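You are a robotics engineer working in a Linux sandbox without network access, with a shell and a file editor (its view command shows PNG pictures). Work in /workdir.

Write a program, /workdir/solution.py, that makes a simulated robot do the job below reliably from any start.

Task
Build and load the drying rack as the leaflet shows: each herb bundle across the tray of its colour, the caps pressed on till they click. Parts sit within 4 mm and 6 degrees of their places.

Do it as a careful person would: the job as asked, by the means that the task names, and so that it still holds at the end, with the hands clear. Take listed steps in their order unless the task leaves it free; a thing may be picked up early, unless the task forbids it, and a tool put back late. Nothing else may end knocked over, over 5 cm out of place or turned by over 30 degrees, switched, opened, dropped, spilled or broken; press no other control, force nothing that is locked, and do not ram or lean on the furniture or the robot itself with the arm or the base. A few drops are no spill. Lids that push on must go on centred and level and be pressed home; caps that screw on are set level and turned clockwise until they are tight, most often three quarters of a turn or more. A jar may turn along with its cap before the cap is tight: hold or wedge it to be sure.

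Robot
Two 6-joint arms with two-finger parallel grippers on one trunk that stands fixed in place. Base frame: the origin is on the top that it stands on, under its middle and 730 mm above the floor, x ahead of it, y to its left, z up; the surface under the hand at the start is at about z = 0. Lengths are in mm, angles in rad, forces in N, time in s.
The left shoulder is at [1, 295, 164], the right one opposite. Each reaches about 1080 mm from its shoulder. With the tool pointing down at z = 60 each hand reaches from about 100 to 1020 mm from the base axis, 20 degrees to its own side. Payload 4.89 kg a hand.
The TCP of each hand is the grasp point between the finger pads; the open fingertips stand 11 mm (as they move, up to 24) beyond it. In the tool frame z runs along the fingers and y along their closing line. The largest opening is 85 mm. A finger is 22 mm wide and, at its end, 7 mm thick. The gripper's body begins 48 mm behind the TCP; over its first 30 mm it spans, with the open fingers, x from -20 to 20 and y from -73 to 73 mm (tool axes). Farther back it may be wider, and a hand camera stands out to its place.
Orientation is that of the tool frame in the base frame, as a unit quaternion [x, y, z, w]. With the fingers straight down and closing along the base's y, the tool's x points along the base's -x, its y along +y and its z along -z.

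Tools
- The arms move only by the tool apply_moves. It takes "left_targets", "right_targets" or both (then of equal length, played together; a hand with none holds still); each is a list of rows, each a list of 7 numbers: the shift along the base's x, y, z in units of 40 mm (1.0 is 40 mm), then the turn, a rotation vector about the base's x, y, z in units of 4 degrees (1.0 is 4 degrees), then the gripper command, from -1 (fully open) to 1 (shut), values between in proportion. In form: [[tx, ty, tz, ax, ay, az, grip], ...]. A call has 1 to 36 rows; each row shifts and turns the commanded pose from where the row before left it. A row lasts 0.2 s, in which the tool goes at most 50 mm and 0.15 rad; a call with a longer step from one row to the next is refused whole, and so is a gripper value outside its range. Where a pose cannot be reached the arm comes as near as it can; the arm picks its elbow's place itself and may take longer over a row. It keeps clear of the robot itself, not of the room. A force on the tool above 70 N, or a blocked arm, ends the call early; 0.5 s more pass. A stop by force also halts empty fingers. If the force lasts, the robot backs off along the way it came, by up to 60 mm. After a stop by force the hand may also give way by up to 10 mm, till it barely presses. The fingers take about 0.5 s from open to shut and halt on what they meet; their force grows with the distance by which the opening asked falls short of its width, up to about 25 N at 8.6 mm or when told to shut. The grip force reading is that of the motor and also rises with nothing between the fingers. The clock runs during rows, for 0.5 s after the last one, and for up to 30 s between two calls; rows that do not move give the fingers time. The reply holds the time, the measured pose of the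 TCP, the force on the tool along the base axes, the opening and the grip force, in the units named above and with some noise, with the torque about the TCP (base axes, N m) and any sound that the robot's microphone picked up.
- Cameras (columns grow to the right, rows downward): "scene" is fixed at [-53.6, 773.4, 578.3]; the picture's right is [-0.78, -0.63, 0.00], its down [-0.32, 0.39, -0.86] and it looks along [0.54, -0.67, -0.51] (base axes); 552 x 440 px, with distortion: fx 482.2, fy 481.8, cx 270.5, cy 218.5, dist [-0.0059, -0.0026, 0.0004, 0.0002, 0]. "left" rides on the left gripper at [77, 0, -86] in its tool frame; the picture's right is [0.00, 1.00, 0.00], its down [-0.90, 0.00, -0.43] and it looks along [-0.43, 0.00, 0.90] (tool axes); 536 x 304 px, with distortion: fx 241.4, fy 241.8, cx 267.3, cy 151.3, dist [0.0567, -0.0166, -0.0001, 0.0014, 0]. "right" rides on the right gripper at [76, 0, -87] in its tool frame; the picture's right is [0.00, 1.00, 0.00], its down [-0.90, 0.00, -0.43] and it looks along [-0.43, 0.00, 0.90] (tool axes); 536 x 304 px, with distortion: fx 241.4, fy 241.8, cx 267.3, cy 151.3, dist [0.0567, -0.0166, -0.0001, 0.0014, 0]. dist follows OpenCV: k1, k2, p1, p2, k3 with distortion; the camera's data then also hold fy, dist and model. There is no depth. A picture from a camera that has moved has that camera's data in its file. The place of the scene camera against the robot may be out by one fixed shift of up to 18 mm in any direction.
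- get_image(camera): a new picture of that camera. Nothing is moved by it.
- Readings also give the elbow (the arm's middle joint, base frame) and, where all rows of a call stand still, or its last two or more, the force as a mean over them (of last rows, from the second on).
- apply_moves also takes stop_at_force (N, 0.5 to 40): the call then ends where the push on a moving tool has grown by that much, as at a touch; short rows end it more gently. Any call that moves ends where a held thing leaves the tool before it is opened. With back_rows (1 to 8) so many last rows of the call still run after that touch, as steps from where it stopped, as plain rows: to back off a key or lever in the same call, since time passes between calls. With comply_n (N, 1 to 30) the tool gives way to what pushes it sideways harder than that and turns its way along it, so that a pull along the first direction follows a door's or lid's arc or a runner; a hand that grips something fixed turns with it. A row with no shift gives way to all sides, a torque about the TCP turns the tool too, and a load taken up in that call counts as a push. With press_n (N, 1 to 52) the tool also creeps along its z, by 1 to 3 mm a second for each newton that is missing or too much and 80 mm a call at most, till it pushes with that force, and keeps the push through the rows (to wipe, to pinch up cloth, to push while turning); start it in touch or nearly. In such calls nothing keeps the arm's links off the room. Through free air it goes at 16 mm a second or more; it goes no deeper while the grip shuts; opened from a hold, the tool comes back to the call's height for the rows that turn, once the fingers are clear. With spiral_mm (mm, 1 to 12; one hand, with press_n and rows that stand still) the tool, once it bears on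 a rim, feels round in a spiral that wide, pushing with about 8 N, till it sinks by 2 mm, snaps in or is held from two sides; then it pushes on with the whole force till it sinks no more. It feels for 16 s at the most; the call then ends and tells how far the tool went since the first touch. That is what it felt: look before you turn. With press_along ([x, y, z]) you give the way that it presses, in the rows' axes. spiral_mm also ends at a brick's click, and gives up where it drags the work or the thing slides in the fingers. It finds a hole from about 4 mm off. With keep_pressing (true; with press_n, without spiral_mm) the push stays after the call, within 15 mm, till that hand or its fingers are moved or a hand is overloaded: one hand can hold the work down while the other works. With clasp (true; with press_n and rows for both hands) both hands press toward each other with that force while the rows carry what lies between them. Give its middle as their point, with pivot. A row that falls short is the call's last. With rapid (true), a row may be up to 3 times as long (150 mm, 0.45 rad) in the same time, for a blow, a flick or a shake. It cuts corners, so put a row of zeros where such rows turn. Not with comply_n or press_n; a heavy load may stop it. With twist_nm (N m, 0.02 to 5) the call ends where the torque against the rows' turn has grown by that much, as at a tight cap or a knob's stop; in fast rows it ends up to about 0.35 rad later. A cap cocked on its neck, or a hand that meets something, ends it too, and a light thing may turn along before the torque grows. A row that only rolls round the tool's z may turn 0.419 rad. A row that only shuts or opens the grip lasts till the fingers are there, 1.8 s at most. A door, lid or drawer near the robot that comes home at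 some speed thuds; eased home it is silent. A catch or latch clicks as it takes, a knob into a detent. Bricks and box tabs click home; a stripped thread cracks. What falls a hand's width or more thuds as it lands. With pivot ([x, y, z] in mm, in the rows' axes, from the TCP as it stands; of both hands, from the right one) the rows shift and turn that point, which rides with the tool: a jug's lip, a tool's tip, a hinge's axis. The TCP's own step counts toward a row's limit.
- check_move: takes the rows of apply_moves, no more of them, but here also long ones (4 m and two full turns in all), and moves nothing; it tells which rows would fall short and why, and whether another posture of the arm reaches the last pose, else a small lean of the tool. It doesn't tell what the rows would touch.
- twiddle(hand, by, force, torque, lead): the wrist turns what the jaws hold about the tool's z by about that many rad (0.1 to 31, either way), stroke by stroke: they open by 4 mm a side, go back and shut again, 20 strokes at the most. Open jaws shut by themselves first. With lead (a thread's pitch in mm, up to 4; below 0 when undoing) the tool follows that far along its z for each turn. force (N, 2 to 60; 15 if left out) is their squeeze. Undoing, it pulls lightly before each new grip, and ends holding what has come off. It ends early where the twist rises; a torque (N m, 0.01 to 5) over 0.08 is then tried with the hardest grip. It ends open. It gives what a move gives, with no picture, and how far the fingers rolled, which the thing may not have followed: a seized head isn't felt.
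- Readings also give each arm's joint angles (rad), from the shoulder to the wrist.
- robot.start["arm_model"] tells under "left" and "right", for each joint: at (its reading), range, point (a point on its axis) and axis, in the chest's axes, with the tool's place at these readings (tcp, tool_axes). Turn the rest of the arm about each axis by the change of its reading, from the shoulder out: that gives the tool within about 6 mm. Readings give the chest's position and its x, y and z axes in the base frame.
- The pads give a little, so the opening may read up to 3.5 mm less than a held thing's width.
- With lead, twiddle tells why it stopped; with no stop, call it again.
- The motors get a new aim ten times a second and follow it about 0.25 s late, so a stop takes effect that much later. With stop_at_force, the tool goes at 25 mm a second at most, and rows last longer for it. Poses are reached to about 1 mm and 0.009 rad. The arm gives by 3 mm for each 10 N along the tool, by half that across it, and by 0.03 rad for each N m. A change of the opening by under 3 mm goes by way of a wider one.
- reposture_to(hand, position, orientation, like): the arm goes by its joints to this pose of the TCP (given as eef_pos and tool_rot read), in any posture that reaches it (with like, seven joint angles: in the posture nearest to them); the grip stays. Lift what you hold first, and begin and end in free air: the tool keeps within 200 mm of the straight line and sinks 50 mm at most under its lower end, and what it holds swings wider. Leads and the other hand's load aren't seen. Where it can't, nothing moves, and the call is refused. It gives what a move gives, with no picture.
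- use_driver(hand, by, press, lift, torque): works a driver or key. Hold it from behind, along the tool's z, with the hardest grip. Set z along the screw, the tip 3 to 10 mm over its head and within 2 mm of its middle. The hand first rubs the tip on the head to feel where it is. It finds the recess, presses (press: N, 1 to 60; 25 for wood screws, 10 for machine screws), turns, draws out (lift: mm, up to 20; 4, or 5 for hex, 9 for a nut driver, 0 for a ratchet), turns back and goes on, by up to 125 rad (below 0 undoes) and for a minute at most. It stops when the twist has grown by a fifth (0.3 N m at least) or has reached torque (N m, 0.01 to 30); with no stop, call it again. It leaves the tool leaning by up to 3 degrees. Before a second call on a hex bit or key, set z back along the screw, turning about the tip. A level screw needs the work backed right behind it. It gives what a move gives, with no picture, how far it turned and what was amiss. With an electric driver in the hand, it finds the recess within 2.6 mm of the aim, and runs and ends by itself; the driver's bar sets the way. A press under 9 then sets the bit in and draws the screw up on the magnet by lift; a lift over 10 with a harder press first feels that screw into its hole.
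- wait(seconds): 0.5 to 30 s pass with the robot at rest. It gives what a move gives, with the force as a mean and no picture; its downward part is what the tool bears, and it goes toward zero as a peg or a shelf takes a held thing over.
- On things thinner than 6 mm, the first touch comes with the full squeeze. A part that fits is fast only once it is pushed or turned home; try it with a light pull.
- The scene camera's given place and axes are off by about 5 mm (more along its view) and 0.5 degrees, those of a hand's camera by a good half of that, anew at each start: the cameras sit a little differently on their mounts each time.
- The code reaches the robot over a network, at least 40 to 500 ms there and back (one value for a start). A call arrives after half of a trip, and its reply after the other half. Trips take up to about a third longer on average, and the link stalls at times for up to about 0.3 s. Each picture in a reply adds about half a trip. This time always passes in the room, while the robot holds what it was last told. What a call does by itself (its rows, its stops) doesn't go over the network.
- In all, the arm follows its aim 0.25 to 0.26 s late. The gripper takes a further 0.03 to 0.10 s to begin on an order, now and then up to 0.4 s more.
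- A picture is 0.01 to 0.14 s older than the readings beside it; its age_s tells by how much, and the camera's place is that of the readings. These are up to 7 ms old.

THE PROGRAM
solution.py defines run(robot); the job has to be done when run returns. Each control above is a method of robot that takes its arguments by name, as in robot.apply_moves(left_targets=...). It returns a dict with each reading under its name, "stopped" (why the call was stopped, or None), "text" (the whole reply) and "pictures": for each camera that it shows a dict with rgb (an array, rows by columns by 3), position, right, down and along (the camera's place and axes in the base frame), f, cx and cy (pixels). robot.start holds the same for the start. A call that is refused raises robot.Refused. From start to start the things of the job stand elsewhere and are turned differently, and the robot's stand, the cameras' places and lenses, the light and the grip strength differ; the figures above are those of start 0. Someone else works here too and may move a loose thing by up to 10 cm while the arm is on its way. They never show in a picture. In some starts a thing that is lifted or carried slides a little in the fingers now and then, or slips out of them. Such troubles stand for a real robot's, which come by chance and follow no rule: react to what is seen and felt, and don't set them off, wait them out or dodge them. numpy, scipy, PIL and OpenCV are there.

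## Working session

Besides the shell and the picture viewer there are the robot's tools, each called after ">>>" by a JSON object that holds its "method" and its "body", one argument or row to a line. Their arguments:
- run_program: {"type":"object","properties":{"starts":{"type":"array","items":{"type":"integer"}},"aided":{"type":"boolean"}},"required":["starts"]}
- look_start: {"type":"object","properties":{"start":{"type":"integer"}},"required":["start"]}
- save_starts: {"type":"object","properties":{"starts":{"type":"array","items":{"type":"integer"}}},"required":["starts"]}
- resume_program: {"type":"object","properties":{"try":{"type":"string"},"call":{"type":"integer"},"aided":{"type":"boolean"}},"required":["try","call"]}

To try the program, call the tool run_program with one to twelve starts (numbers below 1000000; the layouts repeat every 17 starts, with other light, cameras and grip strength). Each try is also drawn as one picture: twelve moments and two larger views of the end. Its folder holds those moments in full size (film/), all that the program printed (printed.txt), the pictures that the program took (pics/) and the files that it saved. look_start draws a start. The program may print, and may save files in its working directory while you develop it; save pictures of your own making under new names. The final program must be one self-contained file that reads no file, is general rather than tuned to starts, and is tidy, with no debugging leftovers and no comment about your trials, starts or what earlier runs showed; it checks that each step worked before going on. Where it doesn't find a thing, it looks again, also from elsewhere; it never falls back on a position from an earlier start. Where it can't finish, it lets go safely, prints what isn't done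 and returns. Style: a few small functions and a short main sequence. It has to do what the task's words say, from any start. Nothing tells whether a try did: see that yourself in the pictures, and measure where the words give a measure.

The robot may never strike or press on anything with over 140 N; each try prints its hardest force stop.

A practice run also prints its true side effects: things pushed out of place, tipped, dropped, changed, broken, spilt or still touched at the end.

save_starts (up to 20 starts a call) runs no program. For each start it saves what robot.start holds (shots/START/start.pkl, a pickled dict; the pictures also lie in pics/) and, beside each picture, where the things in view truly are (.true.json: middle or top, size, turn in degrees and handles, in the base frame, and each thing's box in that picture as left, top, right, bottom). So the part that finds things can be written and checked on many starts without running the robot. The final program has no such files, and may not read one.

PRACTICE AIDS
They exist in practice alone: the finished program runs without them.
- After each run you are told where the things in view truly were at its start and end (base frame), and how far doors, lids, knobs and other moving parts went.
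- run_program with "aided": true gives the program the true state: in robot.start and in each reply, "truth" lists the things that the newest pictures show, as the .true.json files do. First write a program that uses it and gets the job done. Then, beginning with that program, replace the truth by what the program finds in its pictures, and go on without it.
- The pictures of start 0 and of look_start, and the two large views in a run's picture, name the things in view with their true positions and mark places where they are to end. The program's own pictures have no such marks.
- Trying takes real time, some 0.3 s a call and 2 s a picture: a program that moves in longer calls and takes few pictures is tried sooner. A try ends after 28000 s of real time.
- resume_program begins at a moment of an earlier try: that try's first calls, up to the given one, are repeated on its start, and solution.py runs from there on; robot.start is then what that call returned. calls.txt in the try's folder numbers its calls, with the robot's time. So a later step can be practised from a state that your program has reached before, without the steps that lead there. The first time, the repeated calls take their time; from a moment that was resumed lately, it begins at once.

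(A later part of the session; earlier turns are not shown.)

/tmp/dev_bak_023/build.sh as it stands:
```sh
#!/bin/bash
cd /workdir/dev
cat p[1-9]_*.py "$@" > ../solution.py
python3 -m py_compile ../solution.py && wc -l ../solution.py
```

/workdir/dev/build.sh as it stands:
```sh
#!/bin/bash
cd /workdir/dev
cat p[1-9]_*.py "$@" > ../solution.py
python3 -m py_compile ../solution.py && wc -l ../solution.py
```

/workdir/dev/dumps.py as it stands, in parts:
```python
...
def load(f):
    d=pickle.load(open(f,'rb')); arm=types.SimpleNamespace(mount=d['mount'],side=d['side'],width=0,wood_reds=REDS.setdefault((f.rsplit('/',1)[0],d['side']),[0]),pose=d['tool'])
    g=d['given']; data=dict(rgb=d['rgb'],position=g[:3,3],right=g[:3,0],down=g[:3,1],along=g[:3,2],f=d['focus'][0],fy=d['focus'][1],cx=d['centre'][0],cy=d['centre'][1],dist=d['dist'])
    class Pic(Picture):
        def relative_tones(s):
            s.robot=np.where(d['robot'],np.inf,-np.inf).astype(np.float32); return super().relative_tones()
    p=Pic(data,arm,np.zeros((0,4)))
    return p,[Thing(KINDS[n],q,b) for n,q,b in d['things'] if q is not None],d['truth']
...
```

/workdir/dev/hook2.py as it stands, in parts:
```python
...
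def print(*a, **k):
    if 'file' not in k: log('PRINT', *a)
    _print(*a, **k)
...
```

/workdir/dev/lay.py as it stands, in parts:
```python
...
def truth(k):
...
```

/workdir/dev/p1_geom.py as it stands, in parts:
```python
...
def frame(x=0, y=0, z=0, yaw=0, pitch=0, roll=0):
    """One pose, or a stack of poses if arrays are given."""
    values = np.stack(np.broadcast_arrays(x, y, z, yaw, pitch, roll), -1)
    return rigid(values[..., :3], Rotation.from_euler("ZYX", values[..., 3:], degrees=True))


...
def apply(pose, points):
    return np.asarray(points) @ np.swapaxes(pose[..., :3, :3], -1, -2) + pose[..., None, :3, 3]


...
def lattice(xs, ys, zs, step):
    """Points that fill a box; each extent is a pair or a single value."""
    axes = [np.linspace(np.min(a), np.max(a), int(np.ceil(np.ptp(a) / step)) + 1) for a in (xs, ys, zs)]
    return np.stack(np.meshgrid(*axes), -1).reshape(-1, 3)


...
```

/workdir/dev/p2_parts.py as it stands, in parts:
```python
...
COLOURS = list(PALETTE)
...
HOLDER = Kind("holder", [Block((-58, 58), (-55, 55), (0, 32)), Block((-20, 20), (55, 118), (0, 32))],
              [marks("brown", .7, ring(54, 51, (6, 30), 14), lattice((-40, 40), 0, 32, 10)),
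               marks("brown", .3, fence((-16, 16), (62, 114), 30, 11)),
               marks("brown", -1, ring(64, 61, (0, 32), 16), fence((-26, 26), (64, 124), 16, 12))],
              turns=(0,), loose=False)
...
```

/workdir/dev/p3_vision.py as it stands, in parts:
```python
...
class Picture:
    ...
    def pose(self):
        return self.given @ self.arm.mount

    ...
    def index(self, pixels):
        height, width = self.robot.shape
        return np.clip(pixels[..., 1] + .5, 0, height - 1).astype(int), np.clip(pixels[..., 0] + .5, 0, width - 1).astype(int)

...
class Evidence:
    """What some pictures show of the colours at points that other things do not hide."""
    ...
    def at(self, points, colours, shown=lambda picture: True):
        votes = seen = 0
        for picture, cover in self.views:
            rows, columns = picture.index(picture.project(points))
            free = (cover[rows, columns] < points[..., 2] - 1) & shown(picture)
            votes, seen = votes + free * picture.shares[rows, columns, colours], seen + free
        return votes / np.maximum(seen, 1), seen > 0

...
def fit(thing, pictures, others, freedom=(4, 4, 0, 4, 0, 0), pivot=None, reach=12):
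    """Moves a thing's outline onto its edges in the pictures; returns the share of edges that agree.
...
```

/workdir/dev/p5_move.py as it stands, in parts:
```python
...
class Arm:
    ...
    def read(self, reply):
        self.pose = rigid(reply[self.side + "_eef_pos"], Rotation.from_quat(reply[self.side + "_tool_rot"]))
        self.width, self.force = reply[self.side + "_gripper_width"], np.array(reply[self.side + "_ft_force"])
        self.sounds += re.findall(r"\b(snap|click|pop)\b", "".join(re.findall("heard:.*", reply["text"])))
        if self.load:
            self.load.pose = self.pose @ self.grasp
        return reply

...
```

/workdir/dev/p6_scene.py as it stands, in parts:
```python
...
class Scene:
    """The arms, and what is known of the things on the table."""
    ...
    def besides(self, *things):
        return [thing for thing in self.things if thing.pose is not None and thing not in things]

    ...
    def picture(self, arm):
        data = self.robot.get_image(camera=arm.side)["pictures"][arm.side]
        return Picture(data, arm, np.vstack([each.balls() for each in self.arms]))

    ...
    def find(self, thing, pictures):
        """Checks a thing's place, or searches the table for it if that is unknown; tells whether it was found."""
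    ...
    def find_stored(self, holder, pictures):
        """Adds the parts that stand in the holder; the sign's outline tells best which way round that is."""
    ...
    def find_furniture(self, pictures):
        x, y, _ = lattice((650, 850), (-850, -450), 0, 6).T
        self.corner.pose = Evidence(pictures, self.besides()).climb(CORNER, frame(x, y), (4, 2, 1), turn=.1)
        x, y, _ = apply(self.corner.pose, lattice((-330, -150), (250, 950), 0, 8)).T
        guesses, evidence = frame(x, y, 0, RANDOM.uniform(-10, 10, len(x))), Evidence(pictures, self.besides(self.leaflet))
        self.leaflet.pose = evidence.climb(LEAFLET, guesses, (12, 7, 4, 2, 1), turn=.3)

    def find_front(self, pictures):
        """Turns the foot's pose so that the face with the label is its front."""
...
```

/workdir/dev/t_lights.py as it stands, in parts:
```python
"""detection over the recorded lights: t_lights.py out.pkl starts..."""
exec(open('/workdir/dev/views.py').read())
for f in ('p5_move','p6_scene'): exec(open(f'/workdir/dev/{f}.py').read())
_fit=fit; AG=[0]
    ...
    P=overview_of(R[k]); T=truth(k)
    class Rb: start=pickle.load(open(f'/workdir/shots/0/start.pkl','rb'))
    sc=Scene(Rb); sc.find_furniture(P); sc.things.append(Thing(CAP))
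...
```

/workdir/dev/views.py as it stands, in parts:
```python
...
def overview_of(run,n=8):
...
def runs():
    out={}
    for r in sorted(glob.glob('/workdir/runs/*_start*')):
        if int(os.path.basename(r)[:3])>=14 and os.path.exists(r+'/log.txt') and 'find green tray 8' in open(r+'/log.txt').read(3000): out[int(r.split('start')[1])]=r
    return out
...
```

```bash
cd /workdir/dev; cat p4_body.py p5_move.py; cat plan.sh
```

```text
# ---------------------------------------------------------------- the robot's body

SHOULDER = np.array([60., 420, 164])
JOINT_RANGES = np.array([(-2.9, 2.9), (-1.6, 1.9), (.15, 2.8), (-1.1, 4.7), (.3, 2.85), (-2.98, 2.98)])
# The arm is covered by so many balls of such a radius on each stretch between two of its stations.
BALL_COUNTS, BALL_RADII = (3, 3, 10, 3, 9, 3, 3, 3), (76, 66, 62, 64, 50, 50, 50, 48)
BALL_PLACES = np.vstack([np.linspace(a, b, count) for a, b, count in zip(np.eye(9), np.eye(9)[1:], BALL_COUNTS)])


def cross(a, b):
    return np.array([a[1] * b[2] - a[2] * b[1], a[2] * b[0] - a[0] * b[2], a[0] * b[1] - a[1] * b[0]])


@cache
def hand_balls(opening):
    tip, y = fingertip(opening), opening / 2
    finger = [(x, y + 7, tip - back, 7.5) for x in (-5, 5) for back in (7, 17, 27, 36)]
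    finger += [(0, y + 17, tip - 46, 16), (0, 40 + y / 3, -48, 20), (0, 50, -70, 23), (0, 18, -70, 24)]
    rest = [(0, 0, -105, 42), (0, 0, -145, 44), (77, 0, -90, 28), (48, 0, -105, 24), (-42, 0, -95, 24)]
    return np.vstack([finger, np.multiply(finger, (1, -1, 1, 1)), rest])


def posture(sign, tool, opening):
    """How far (rad) an arm stays within its joints' ranges, and the balls that cover it from its base out."""
    mirror = np.array([1, sign, 1])
    x, z = tool[:3, 0] * mirror, tool[:3, 2] * mirror
    wrist = tool[:3, 3] * mirror - 242.1 * z
    way = wrist - SHOULDER
    pan = -np.arctan2(way[1], way[0]) - np.arcsin(min(134 / norm(way[:2]), 1))
    out, side = np.array([np.cos(pan), -np.sin(pan), 0]), np.array([np.sin(pan), np.cos(pan), 0])
    link = unit(cross(z, side))
    far, high = (way - 100 * link) @ out, (way - 100 * link)[2]
    bend = np.arccos(np.clip((far ** 2 + high ** 2 - 425 ** 2 - 392 ** 2) / (2 * 425 * 392), -1, 1))
    lift = np.arctan2(far, high) - np.arctan2(392 * np.sin(bend), 425 + 392 * np.cos(bend))
    angles = np.array([pan, lift, bend, lift + bend - np.arctan2(-link[2], link @ out),
                       np.arccos(-z @ side), np.arctan2(x @ cross(z, link), -x @ link)])
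    slack = min(*(angles - JOINT_RANGES[:, 0]), *(JOINT_RANGES[:, 1] - angles), norm(way[:2]) / 140 - 1)
    elbow = SHOULDER + 425 * (np.sin(lift) * out + (0, 0, np.cos(lift)))
    stations = [SHOULDER - (0, 0, 164), SHOULDER, SHOULDER - 138 * side, elbow - 138 * side, elbow - 8 * side,
                wrist - 100 * link + 130 * side, wrist - 110 * link, wrist + 12 * link, wrist + 70 * z]
    hand = hand_balls(round(opening))
    centres = np.vstack([BALL_PLACES @ stations * mirror, apply(tool, hand[:, :3])])
    return slack, np.column_stack([centres, np.hstack([np.repeat(BALL_RADII, BALL_COUNTS), hand[:, 3]])])


def gap(balls, others):
    return (cdist(balls[:, :3], others[:, :3]) - balls[:, 3:] - others[:, 3]).min()


# ---------------------------------------------------------------- moving

HOVER = 70


def between(start, end, share):
    shift, turn = difference(start, end)
    return rigid(start[:3, 3] + share * shift,
                 Rotation.from_rotvec(share * turn, degrees=True) * Rotation.from_matrix(start[:3, :3]))


def line(start, end, step=40, swing=7):
    """Poses along a straight way, without its start."""
    count = int(np.ceil(max(*np.divide(apart(start, end), (step, swing)), 1)))
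    return list(between(start, end, np.arange(1, count + 1)[:, None] / count))


def arc(sign, start, end, long_way):
    """Poses along a swing round an arm's base; a load that is level at both ends stays level."""
    *_, z, w = Rotation.from_matrix(end[:3, :3] @ start[:3, :3].T).as_quat(canonical=True)
    twist = np.degrees(2 * np.arctan2(z, w))
    twist -= long_way * np.copysign(360, twist)
    base = frame(*SHOULDER[:2] * (1, sign))
    a, b = inv(base) @ start, inv(base) @ end
    first, last = (np.degrees(np.arctan2(pose[1, 3], pose[0, 3])) for pose in (a, b))
    shift, lean = difference(frame(yaw=-first) @ a, frame(yaw=-last) @ b)[0], difference(a, frame(yaw=-twist) @ b)[1]
    length = norm(shift) + np.radians(abs(last - first)) * max(norm(a[:2, 3]), norm(b[:2, 3]))
    shares = np.linspace(0, 1, int(max(length / 40, (abs(twist) + norm(lean)) / 7)) + 2)[1:]
    places = apply(frame(yaw=shares * (last - first)), [a[:3, 3]])[:, 0] + (
        apply(frame(yaw=first + shares * (last - first)), [shift])[:, 0] * shares[:, None])
    turns = (Rotation.from_euler("z", shares[:, None] * twist, degrees=True)
             * Rotation.from_rotvec(shares[:, None] * lean, degrees=True) * Rotation.from_matrix(a[:3, :3]))
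    return list(base @ rigid(places, turns))


def home(sign):
    return frame(400, 440 * sign, 380) @ DOWN


def viewpoint(target, distance, yaw, slant, step=(0, 0)):
    """The tool's pose from which its camera looks at a point, or a step beside it, slanting from the vertical."""
    return frame(*target, yaw, -slant) @ frame(*step, distance) @ DOWN @ inv(frame(77, 0, -86, pitch=-25.5))


def approach(tool):
    """The empty hand's last poses on its way to a hold: it comes from above and then along its fingers."""
    return [raised(tool @ frame(z=-45), HOVER - 45), tool @ frame(z=-32), tool]


class Arm:
    """One arm with its hand, its camera and what it holds; aim is the commanded pose, pose the measured one."""

    def __init__(self, robot, side):
        self.robot, self.side, self.sign = robot, side, 1 if side == "left" else -1
        self.mount, self.wood_reds, self.opening, self.sounds = np.eye(4), [0], 85, []
        self.load = self.hold = self.grasp = self.origin = None
        self.read(robot.start)
        self.aim = self.pose

    def read(self, reply):
        self.pose = rigid(reply[self.side + "_eef_pos"], Rotation.from_quat(reply[self.side + "_tool_rot"]))
        self.width, self.force = reply[self.side + "_gripper_width"], np.array(reply[self.side + "_ft_force"])
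        self.sounds += re.findall(r"\b(snap|click|pop)\b", "".join(re.findall("heard:.*", reply["text"])))
        if self.load:
            self.load.pose = self.pose @ self.grasp
        return reply

    def balls(self):
        return posture(self.sign, self.pose, self.width)[1]

    def rows(self, poses):
        return {self.side + "_targets": [[*map(float, shift / 40), *map(float, turn / 4), float(1 - self.opening / 42.5)]
                                         for shift, turn in map(difference, [self.aim, *poses], poses)]}

    def follow(self, poses, **options):
        """Runs through poses, until the robot stops; the aim is then drawn towards what was measured."""
        for first in range(0, len(poses), 36):
            way = poses[first:first + 36]
            reply = self.read(self.robot.apply_moves(**self.rows(way), **options))
            if reply["stopped"]:
                passed = [pose for a, b in zip([self.aim, *way], way) for pose in line(a, b, .25)]
                way = [min(passed, key=lambda pose: norm((pose - self.pose)[:3] * (100, 100, 100, 1)))]
            shift, turn = apart(way[-1], self.pose)
            self.aim = between(way[-1], self.pose, 1 if shift > 4 or turn > 1 else .3)
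            if self.load and self.width < self.hold.width / 2:
                fallen, self.load = self.load, None
                fallen.lose(doubts=2)
                raise Failed(f"the {fallen.kind.name} slipped out of the fingers")
            if reply["stopped"]:
                break
        return reply

    def move(self, poses):
        """Goes along a free way and eases to rest."""
        reply = self.follow(poses[:-1] + line([self.aim, *poses][-2], poses[-1], 12) + poses[-1:])
        if reply["stopped"] or apart(self.pose, poses[-1])[0] > 15:
            raise Failed(f"the {self.side} arm did not get through: {reply['stopped']}")

    def settle(self, pose):
        for _ in range(4):
            self.move(line(self.aim, pose))
            if np.less(apart(self.pose, pose), (.8, .35)).all():
                return

    def lift(self, height):
        self.move(line(self.aim, raised(self.aim, height), 20))

    def touch(self, pose, force):
        """Goes gently towards a pose; tells whether something was met on the way."""
        return bool(self.follow(line(self.aim, pose, 4), stop_at_force=force)["stopped"])

    def grip(self, opening):
        if opening != self.opening:
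            self.opening = opening
            self.follow([self.aim])


class Space:
    """Where an arm, with a given opening and load, stays clear of everything."""

    def __init__(self, arm, opening, things, other=None, load=None, grasp=None):
        self.sign, self.opening, self.solids = arm.sign, opening, Solids(things)
        self.other = other.balls() if other else posture(-arm.sign, home(-arm.sign), 85)[1]
        self.cargo = apply(grasp, load.kind.hull) if load else None

    def room(self, tool):
        slack, balls = posture(self.sign, tool, self.opening)
        if slack < 0 or gap(balls[28:], balls[:16]) < 25:
            return -np.inf
        moving = balls[3:]
        to_things = self.solids.distance(moving[:, :3]) - moving[:, 3] - np.where(moving[:, 3] > 45, 10, 0)
        rooms = [3 + 150 * slack, to_things.min(), (moving[:, 2] - moving[:, 3]).min() + 4, gap(moving, self.other) - 25]
        if self.cargo is not None:
            cargo = apply(tool, self.cargo)
            rooms += [self.solids.distance(cargo).min(), cargo[:, 2].min() + 4,
                      gap(np.c_[cargo, 0 * cargo[:, 0]], np.vstack([balls[2:25], self.other[2:]])) - 20]
        return min(rooms)

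    def room_along(self, stops):
        return min(self.room(pose) for a, b in zip(stops, stops[1:]) for pose in [a, *line(a, b, 25)])

    def routes(self, start, end, attempts):
        """Free ways up, across and down: plain ones first, then by random stops. Only their ends may be snug."""
        snug = [min(3, self.room(pose) - 1) for pose in (start, end)]

        def free(pose):
            ways = [np.hypot(*(pose - other)[:2, 3]) + apart(pose, other)[1] for other in (start, end)]
            return self.room(pose) >= min(18 if attempt < 300 else 10, *(snug + np.divide(ways, 15)))

        for attempt in range(attempts * (snug[1] > -5)):
            level = max(start[2, 3], end[2, 3]) + 40 * (attempt // 2)
            rises = (level - start[2, 3], level - end[2, 3]) if attempt < 14 else RANDOM.choice((0, 0, 30, 60, 90, 200), 2)
            stops = [raised(start, rises[0]), raised(end, rises[1])]
            if attempt >= 30 and attempt % 3:
                x, y, z, yaw = RANDOM.uniform((250, -150, 100, -180), (520, 450, 480, 180))
                stops.insert(1, frame(x, self.sign * y, z, yaw) @ frame(*-start[:3, 3]) @ start)
            across = [pose for a, b in zip(stops, stops[1:])
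                      for pose in arc(self.sign, a, b, attempt % 2 if attempt < 30 else RANDOM.integers(2))]
            route = line(start, stops[0]) + across + line(stops[-1], end)
            if all(map(free, stops + route[::5] + route)):
                yield route


./build.sh hook.py hook2.py; (timeout 550 python3 offplan.py 0 1 2 3 4 5 6 7 8 > /tmp/o1 2>&1 & timeout 550 python3 offplan.py 9 10 11 12 13 14 15 16 > /tmp/o2 2>&1; wait); cat /tmp/o1 /tmp/o2
```

```bash
cd /workdir/dev; cat hook.py hook2.py; cat ends.py
```

```text
# ======== development hook
import pickle, time, traceback
np.set_printoptions(precision=1, suppress=True, linewidth=200)
LOG = open('log.txt', 'w')
STATE = {'truth': None, 'calls': 0, 'n': 0, 'clock': 0}
def log(*a):
    print(f"[{STATE['calls']} {STATE['clock']:.0f}s]", *a, file=LOG, flush=True)
def vals(pose):
    return np.r_[pose[:3, 3], Rotation.from_matrix(pose[:3, :3]).as_euler('ZYX', degrees=True)].round(1)
class Spy:
    def __init__(s, robot): s.robot, s.start, s.Refused = robot, robot.start, robot.Refused
    def __getattr__(s, name):
        def call(**kw):
            r = getattr(s.robot, name)(**kw); STATE['calls'] += 1; STATE['clock'] = r.get('clock', STATE['clock'])
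            if r.get('truth'): STATE['truth'] = r['truth']
            STATE['reply'] = r
            extra = [l for l in r['text'].split('\n') if not l.startswith(('left_', 'right_', 'clock', 'chest', 'left joints', 'right joints', 'head pan'))]
            if name == 'apply_moves' and (extra or r['stopped']): (lambda t: t and log('   reply:', t[:300]))(' | '.join(l for l in extra if 'by as much as was asked' not in l and 'so far' not in l))
            if name == 'check_move' and 'fall short' in r['text']: log('   check:', r['text'][:130])
            return r
        return call
def truth_of(thing):
    names = {'foot': 'rack foot', 'cap': 'dowel cap', 'sign': 'drying sign'}
    n = names.get(thing.kind.name, thing.kind.name.replace(' tray', ' drying tray'))
    mid = apply(thing.pose, [thing.kind.extent.mean(1) * (1, 'tray' not in n, 1)])[0]
    c = [u for u in STATE['truth'] or [] if u['name'] == n]
    if not c: return ''
    u = min(c, key=lambda u: norm(mid - u['centre']))
    per = 360 if 'tray' in n else 180
    return f"err {mid - u['centre']} yaw {(heading(thing.pose) - u['yaw'] + per / 2) % per - per / 2:.1f} tilt {np.degrees(np.arccos(min(thing.pose[2, 2], 1))):.0f}/{u['tilt']}"
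def overlay(p, things, f=2, others=()):
    im = cv2.resize(p.rgb[..., ::-1], None, fx=f, fy=f, interpolation=cv2.INTER_CUBIC); S = Solids([*things, *others])
    for t in things:
        if t.kind is CORNER: continue
        m, s = edge_points(t, p, S)
        for a, b in zip(p.project(apply(t.pose, m - s * .2)), p.project(apply(t.pose, m + s * .2))):
            if abs(a).max() < 1000 and abs(b).max() < 1000:
                cv2.line(im, tuple((((a + .5) * f - .5) * 16).astype(int)), tuple((((b + .5) * f - .5) * 16).astype(int)), (255, 255, 0), 1, cv2.LINE_AA, 4)
    return im
def dump(name, scene, p, things=None):
    STATE['n'] += 1; name = f"d{STATE['n']:03d}_{name}"
    cv2.imwrite(name + '.jpg', overlay(p, things or scene.besides(), others=scene.besides()), [1, 88])
    pickle.dump(dict(rgb=p.rgb, given=p.given, focus=p.focus, centre=p.centre, dist=p.dist, robot=p.robot > 0, tool=p.tool, mount=p.arm.mount, side=p.arm.side,
        things=[(t.kind.name, t.pose, t.built) for t in scene.things], truth=STATE['truth']), open(name + '.pkl', 'wb'))
    return name
def save_state(scene, name):
    import base64, zlib
    d = dict(things=[(t.kind.name, t.pose, t.built, t.last_seen, t.doubts) for t in scene.things], mounts=[a.mount for a in scene.arms], openings=[a.opening for a in scene.arms], aims=[a.aim for a in scene.arms],
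             loads=[(scene.things.index(a.load), a.grasp) if a.load else None for a in scene.arms], calls=STATE['calls'])
    open(f"state_{name}.txt", 'w').write(repr(base64.b64encode(zlib.compress(pickle.dumps(d)))))
    log('STATE', name)
def load_state(scene, text):
    import base64, zlib
    d = pickle.loads(zlib.decompress(base64.b64decode(text)))
    kinds = {k.name: k for k in [CAMERA_POLE, CORNER, LEAFLET, FOOT, RAIL, HOLDER, CAP, LADDER, SIGN, *TRAYS.values(), *BUNDLES.values()]}
    scene.things = [Thing(kinds[n], *r) for n, *r in d['things']]
    scene.corner, scene.leaflet = scene.things[1:3]; scene.foot = next(t for t in scene.things if t.kind is FOOT)
    for a, m, o, aim, l in zip(scene.arms, d['mounts'], d['openings'], d['aims'], d['loads']):
        a.mount, a.opening, a.aim = m, o, aim
        if l: a.load, a.grasp = scene.things[l[0]], l[1]
    STATE['calls'] = d['calls']
SC = {}
def wrap(owner, name, after=None, before=None):
    get = (lambda: globals()[name]) if owner is None else (lambda: getattr(owner, name))
    inner = get()
    def outer(*a, **k):
        pre = before(*a, **k) if before else None
        r = inner(*a, **k)
        if after:
            try: after(r, pre, *a, **k)
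            except Exception: log('HOOKERR', traceback.format_exc()[-300:])
        return r
    if owner is None: globals()[name] = outer
    else: setattr(owner, name, outer)
def _find(r, pre, scene, thing, pictures):
    sc = ''
    if thing.pose is not None and len(thing.kind.marks): sc = np.round(Evidence(pictures, scene.besides(thing)).score(thing.kind, thing.pose[None]), 2).ravel().tolist()
    if len(pictures) == 1 or pre is None or not r:
        log('  find', thing.kind.name, len(pictures), 'OK' if r else 'NO', sc, round(STATE.get('agree', 0), 2), '' if thing.pose is None else f'{vals(thing.pose)[:4]} {truth_of(thing)}', dump('find', scene, pictures[0]) if len(pictures) == 1 else '')
wrap(Scene, 'find', _find, lambda scene, thing, pictures: thing.pose)
wrap(None, 'fit', lambda r, *a, **k: STATE.update(agree=r))
wrap(Scene, 'measure_rack', lambda r, pre, scene, p, *g: log('  rack', round(STATE['agree'], 2), vals(inv(pre) @ scene.foot.pose)[[0, 1, 3]], truth_of(scene.foot), '' if p[0].arm.load else dump('rack', scene, p[0])), lambda scene, p, *g: scene.foot.pose)
wrap(None, 'measure_load', lambda r, pre, scene, arm, p: log('  load', round(STATE['agree'], 2), vals(inv(pre) @ arm.load.pose), truth_of(arm.load), 'w', arm.width, dump('load', scene, p)), lambda scene, arm, p: arm.load.pose)
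wrap(None, 'close_on', lambda r, pre, arm, t, hold: log('  grasp', t.kind.name, arm.side, vals(hold.pose), 'w', arm.width))
def _fallen(r, pre, scene, t):
    log('  FALLEN', t.kind.name, r, '' if t.pose is None else f"{vals(t.pose)} {truth_of(t)} agree {STATE['agree']:.2f}", [(u['name'], u['centre'], u['tilt']) for u in STATE['truth'] or [] if u['tilt'] > 4 and 'leaflet' not in u['name']])
    for p in STATE.pop('round', []): dump('fallen', scene, p)
wrap(Scene, 'find_fallen', _fallen)
wrap(Scene, 'look_round', lambda r, *a: STATE.update(round=r))
wrap(None, 'press_home', lambda r, pre, scene, arm, part: log('  pressed', part.kind.name, arm.sounds))
def _touch(r, pre, arm, pose, force):
    if arm.load: log('  touch', force, r, vals(inv(SC['s'].foot.pose) @ arm.load.pose) if SC['s'].foot.pose is not None else '', arm.force, arm.width)
    elif r: log('  touch0', force, r, (arm.pose - pose)[:3, 3], arm.force, arm.width)
wrap(Arm, 'touch', _touch)
wrap(Scene, '__init__', lambda r, pre, scene, robot: SC.update(s=scene))
def _survey(r, pre, scene):
    log('survey', [vals(a.mount) for a in scene.arms], vals(scene.foot.pose), truth_of(scene.foot))
wrap(Scene, 'survey', _survey)
def _step(scene, step, *a):
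    name = '_'.join([step.__name__] + [x if isinstance(x, str) else x.name.replace(' ', '') for x in a if not isinstance(x, np.ndarray)])
    save_state(scene, f"{STATE['calls']}_{name}")
wrap(None, 'persist', None, _step)
_print = print
def print(*a, **k):
    if 'file' not in k: log('PRINT', *a)
    _print(*a, **k)
_run = run
def run(robot):
    t0 = time.time()
    try: _run(Spy(robot))
    except Exception: log(traceback.format_exc()); _print('CRASH')
    log('real time', time.time() - t0)
"""offsets of the parts from their places, from the last truth seen in the dumps of each run"""
import sys,glob,pickle,numpy as np,os
from scipy.spatial.transform import Rotation as R
for run in sys.argv[1:]:
    fs=sorted(glob.glob(run+'/d*.pkl')); last={}
    if not fs: continue
    for f in fs[-14:]:
        T=pickle.load(open(f,'rb'))['truth'] or []
        foot=[u for u in T if u['name']=='rack foot']
        if not foot: continue
        c=np.array(foot[0]['centre']); Rm=R.from_euler('z',foot[0]['yaw'],degrees=True).as_matrix()
        for u in T:
            if 'tray' in u['name'] or 'bundle' in u['name']:
                o=(np.array(u['centre'])-c)@Rm
                if u['centre'][2]>40 and np.hypot(*o[:2])<40: last[u['name']]=(o[0],o[1]+(17 if 'tray' in u['name'] else 6),(u['yaw']-foot[0]['yaw']+90)%180-90)
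    print(os.path.basename(run),' '.join(f"{n[:3]}({v[0]:.1f},{v[1]:.1f},{v[2]:.0f})" for n,v in last.items()))
```

```bash
cd /workdir/dev; cat > t_front.py <<'E'
exec(open('/workdir/dev/views.py').read())
for f in ('p5_move','p6_scene'): exec(open(f'/workdir/dev/{f}.py').read())
R=runs()
for k in map(int,sys.argv[1:]):
    P=overview_of(R[k],16); T=truth(k)
    class Rb: start=pickle.load(open(f'/workdir/shots/0/start.pkl','rb'))
    sc=Scene(Rb); sc.find_furniture(P[:8])
    sc.find(sc.foot,P[:8]); h=[t for t in sc.things if t.kind is HOLDER][0]; sc.find(h,P[:8]); sc.find_stored(h,P[:8])
    fit(sc.foot,P,sc.besides(sc.foot))
    def brownness(pose):
        def faces(picture):
            _, y, z = apply(inv(pose), [picture.pose[:3, 3]])[0]
            return -58 - y > .3 * z
        label = apply(pose, lattice((-28, 28), -58, (14, 18), 4))
        votes, seen = Evidence(P, sc.besides(sc.foot)).at(label, COLOURS.index("brown"), faces)
        return np.where(seen, votes, .6).mean(), seen.mean()
    b=sorted((brownness(sc.foot.pose@frame(yaw=y)) for y in (0,180)))
    sc.find_front(P)
    print(k,k%17,len(P),np.round(b,2).ravel(),err(sc.foot,T).round(1),flush=True)
E
export OMP_NUM_THREADS=1 OPENBLAS_NUM_THREADS=1; K=($(cat K.txt)); timeout 560 python3 t_front.py ${K[@]:17:25}
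```

```text
17 0 16 [0. 1. 1. 1.] [ 0.6 -0.3  0.4]
18 1 16 [0. 1. 1. 1.] [ 0.4  0.4 -0.5]
19 2 16 [0. 1. 1. 1.] [ 0.  -1.4  0.4]
21 4 16 [0. 1. 1. 1.] [ 0.4 -0.3  0.5]
23 6 16 [0. 1. 1. 1.] [ 0.7 -0.9 -0.4]
25 8 16 [0.  1.  0.8 0.6] [-0.4  1.   0.4]
27 10 16 [0. 1. 1. 1.] [ 0.2 -0.   0.3]
28 11 16 [0.3 1.  1.  1. ] [ 0.2 -0.3 -0.4]
30 13 16 [0.3 1.  1.  1. ] [-0.1  0.1  0.4]
31 14 16 [0.3 1.  1.  1. ] [0.8 1.  0.3]
32 15 16 [0. 1. 1. 1.] [-0.3 -0.8 -0.5]
33 16 16 [0.6 0.  1.  1. ] [ 0.5 -0.2 -0.3]
34 0 16 [0.1 1.  0.6 0. ] [ 0.6 -1.9  0.5]
37 3 16 [0.1 1.  1.  1. ] [ 0.5  0.1 -0.1]
38 4 16 [0. 1. 1. 1.] [ 0.4 -0.2  0.6]
39 5 16 [0. 1. 1. 1.] [ 0.9 -0.3  0.5]
40 6 16 [0.2 1.  1.  1. ] [ 0.5 -0.6 -0.4]
41 7 16 [0.2 1.  1.  1. ] [-0.3  0.5 -0.3]
43 9 16 [0.6 0.  0.6 0. ] [ 0.5  0.4 -0.1]
44 10 16 [0. 1. 1. 1.] [ 0.3 -0.1  0.3]
45 11 16 [0.4 0.4 1.  1. ] [ 0.3  0.9 -0.3]
46 12 16 [0.1 1.  1.  1. ] [ 0.3 -0.2 -0.2]
47 13 16 [0.1 1.  1.  1. ] [-0.7  0.4  0.4]
48 14 16 [0.3 1.  0.9 1. ] [0.3 0.3 0.2]
55 4 16 [0.1 1.  1.  1. ] [ 0.9 -0.5  0.6]
```

```bash
cd /workdir/dev; export OMP_NUM_THREADS=1 OPENBLAS_NUM_THREADS=1; timeout 560 python3 t_front.py 0 1 2 3 4 5 6 7 8 9 10 11 12 13 14 15 16; grep -n "survey\|NO" ../runs/023_start43/log.txt | head -8 | cut -c1-200; grep -n "survey\|NO" ../runs/02*_start33/log.txt | head -5| cut -c1-200
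```

```text
0 0 16 [0.  1.  0.9 1. ] [ 0.6 -0.4  0.3]
1 1 16 [0. 1. 1. 1.] [ 0.9  0.7 -0.5]
2 2 16 [0. 1. 1. 1.] [ 0.5 -1.1  0.5]
3 3 16 [0. 1. 1. 1.] [-0.1  0.4 -0.1]
4 4 16 [0. 1. 1. 1.] [ 0.1 -0.4  0.6]
5 5 16 [0. 1. 1. 1.] [0.7 0.3 0.5]
6 6 16 [0.1 1.  1.  1. ] [ 1.2 -0.4 -0.3]
7 7 16 [0.2 1.  1.  1. ] [-0.3 -0.7 -0.2]
8 8 16 [0.1 1.  0.8 0.6] [0.4 0.9 0.4]
9 9 16 [0.  1.  0.6 0. ] [ 1.  -0.4  0.1]
10 10 16 [0. 1. 1. 1.] [ 0.1 -0.5  0.3]
11 11 16 [0.4 0.4 1.  1. ] [-0.5  0.6 -0.4]
12 12 16 [0.2 1.  1.  1. ] [ 0.8 -0.5 -0.4]
13 13 16 [0.2 1.  1.  1. ] [0.1 0.1 0.5]
14 14 16 [0.1 1.  1.  1. ] [ 0.2 -0.   0.2]
15 15 16 [0. 1. 1. 1.] [ 0.  -0.4 -0.4]
16 16 16 [0.  1.  0.9 1. ] [ 0.7  0.2 -0.2]
16:[30 48s]   find cap 8 NO  0.61  
17:[30 48s]   find cap 8 NO  0.57  
18:[58 107s]   find cap 8 NO  0.46  
19:[58 107s]   find cap 8 NO  0.46  
20:[86 156s]   find cap 8 NO  0.61  
21:[86 156s]   find cap 8 NO  0.6  
22:[114 206s]   find cap 8 NO  0.14  
23:[114 206s]   find cap 8 NO  0.05  
18:[59 130s] survey [array([ 2.3,  0. ,  7.3,  0.2,  0. , -0.2]), array([ 1.1, -0.3, -5.2, -0.3, -0.2, -0.1])] [427.5 -24.2   0.   90.8   0.    0. ] err [ 0.5 -0.2 -0. ] yaw -0.2 tilt 0/0
```

```bash
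cd /workdir/dev; rm -rf bak3; mkdir bak3; cp p*.py bak3/; ./build.sh hook.py hook2.py; df -h /workdir | tail -1
```

```text
1844 ../solution.py
/dev/vda        252G  6.1G   76G   8% /
```

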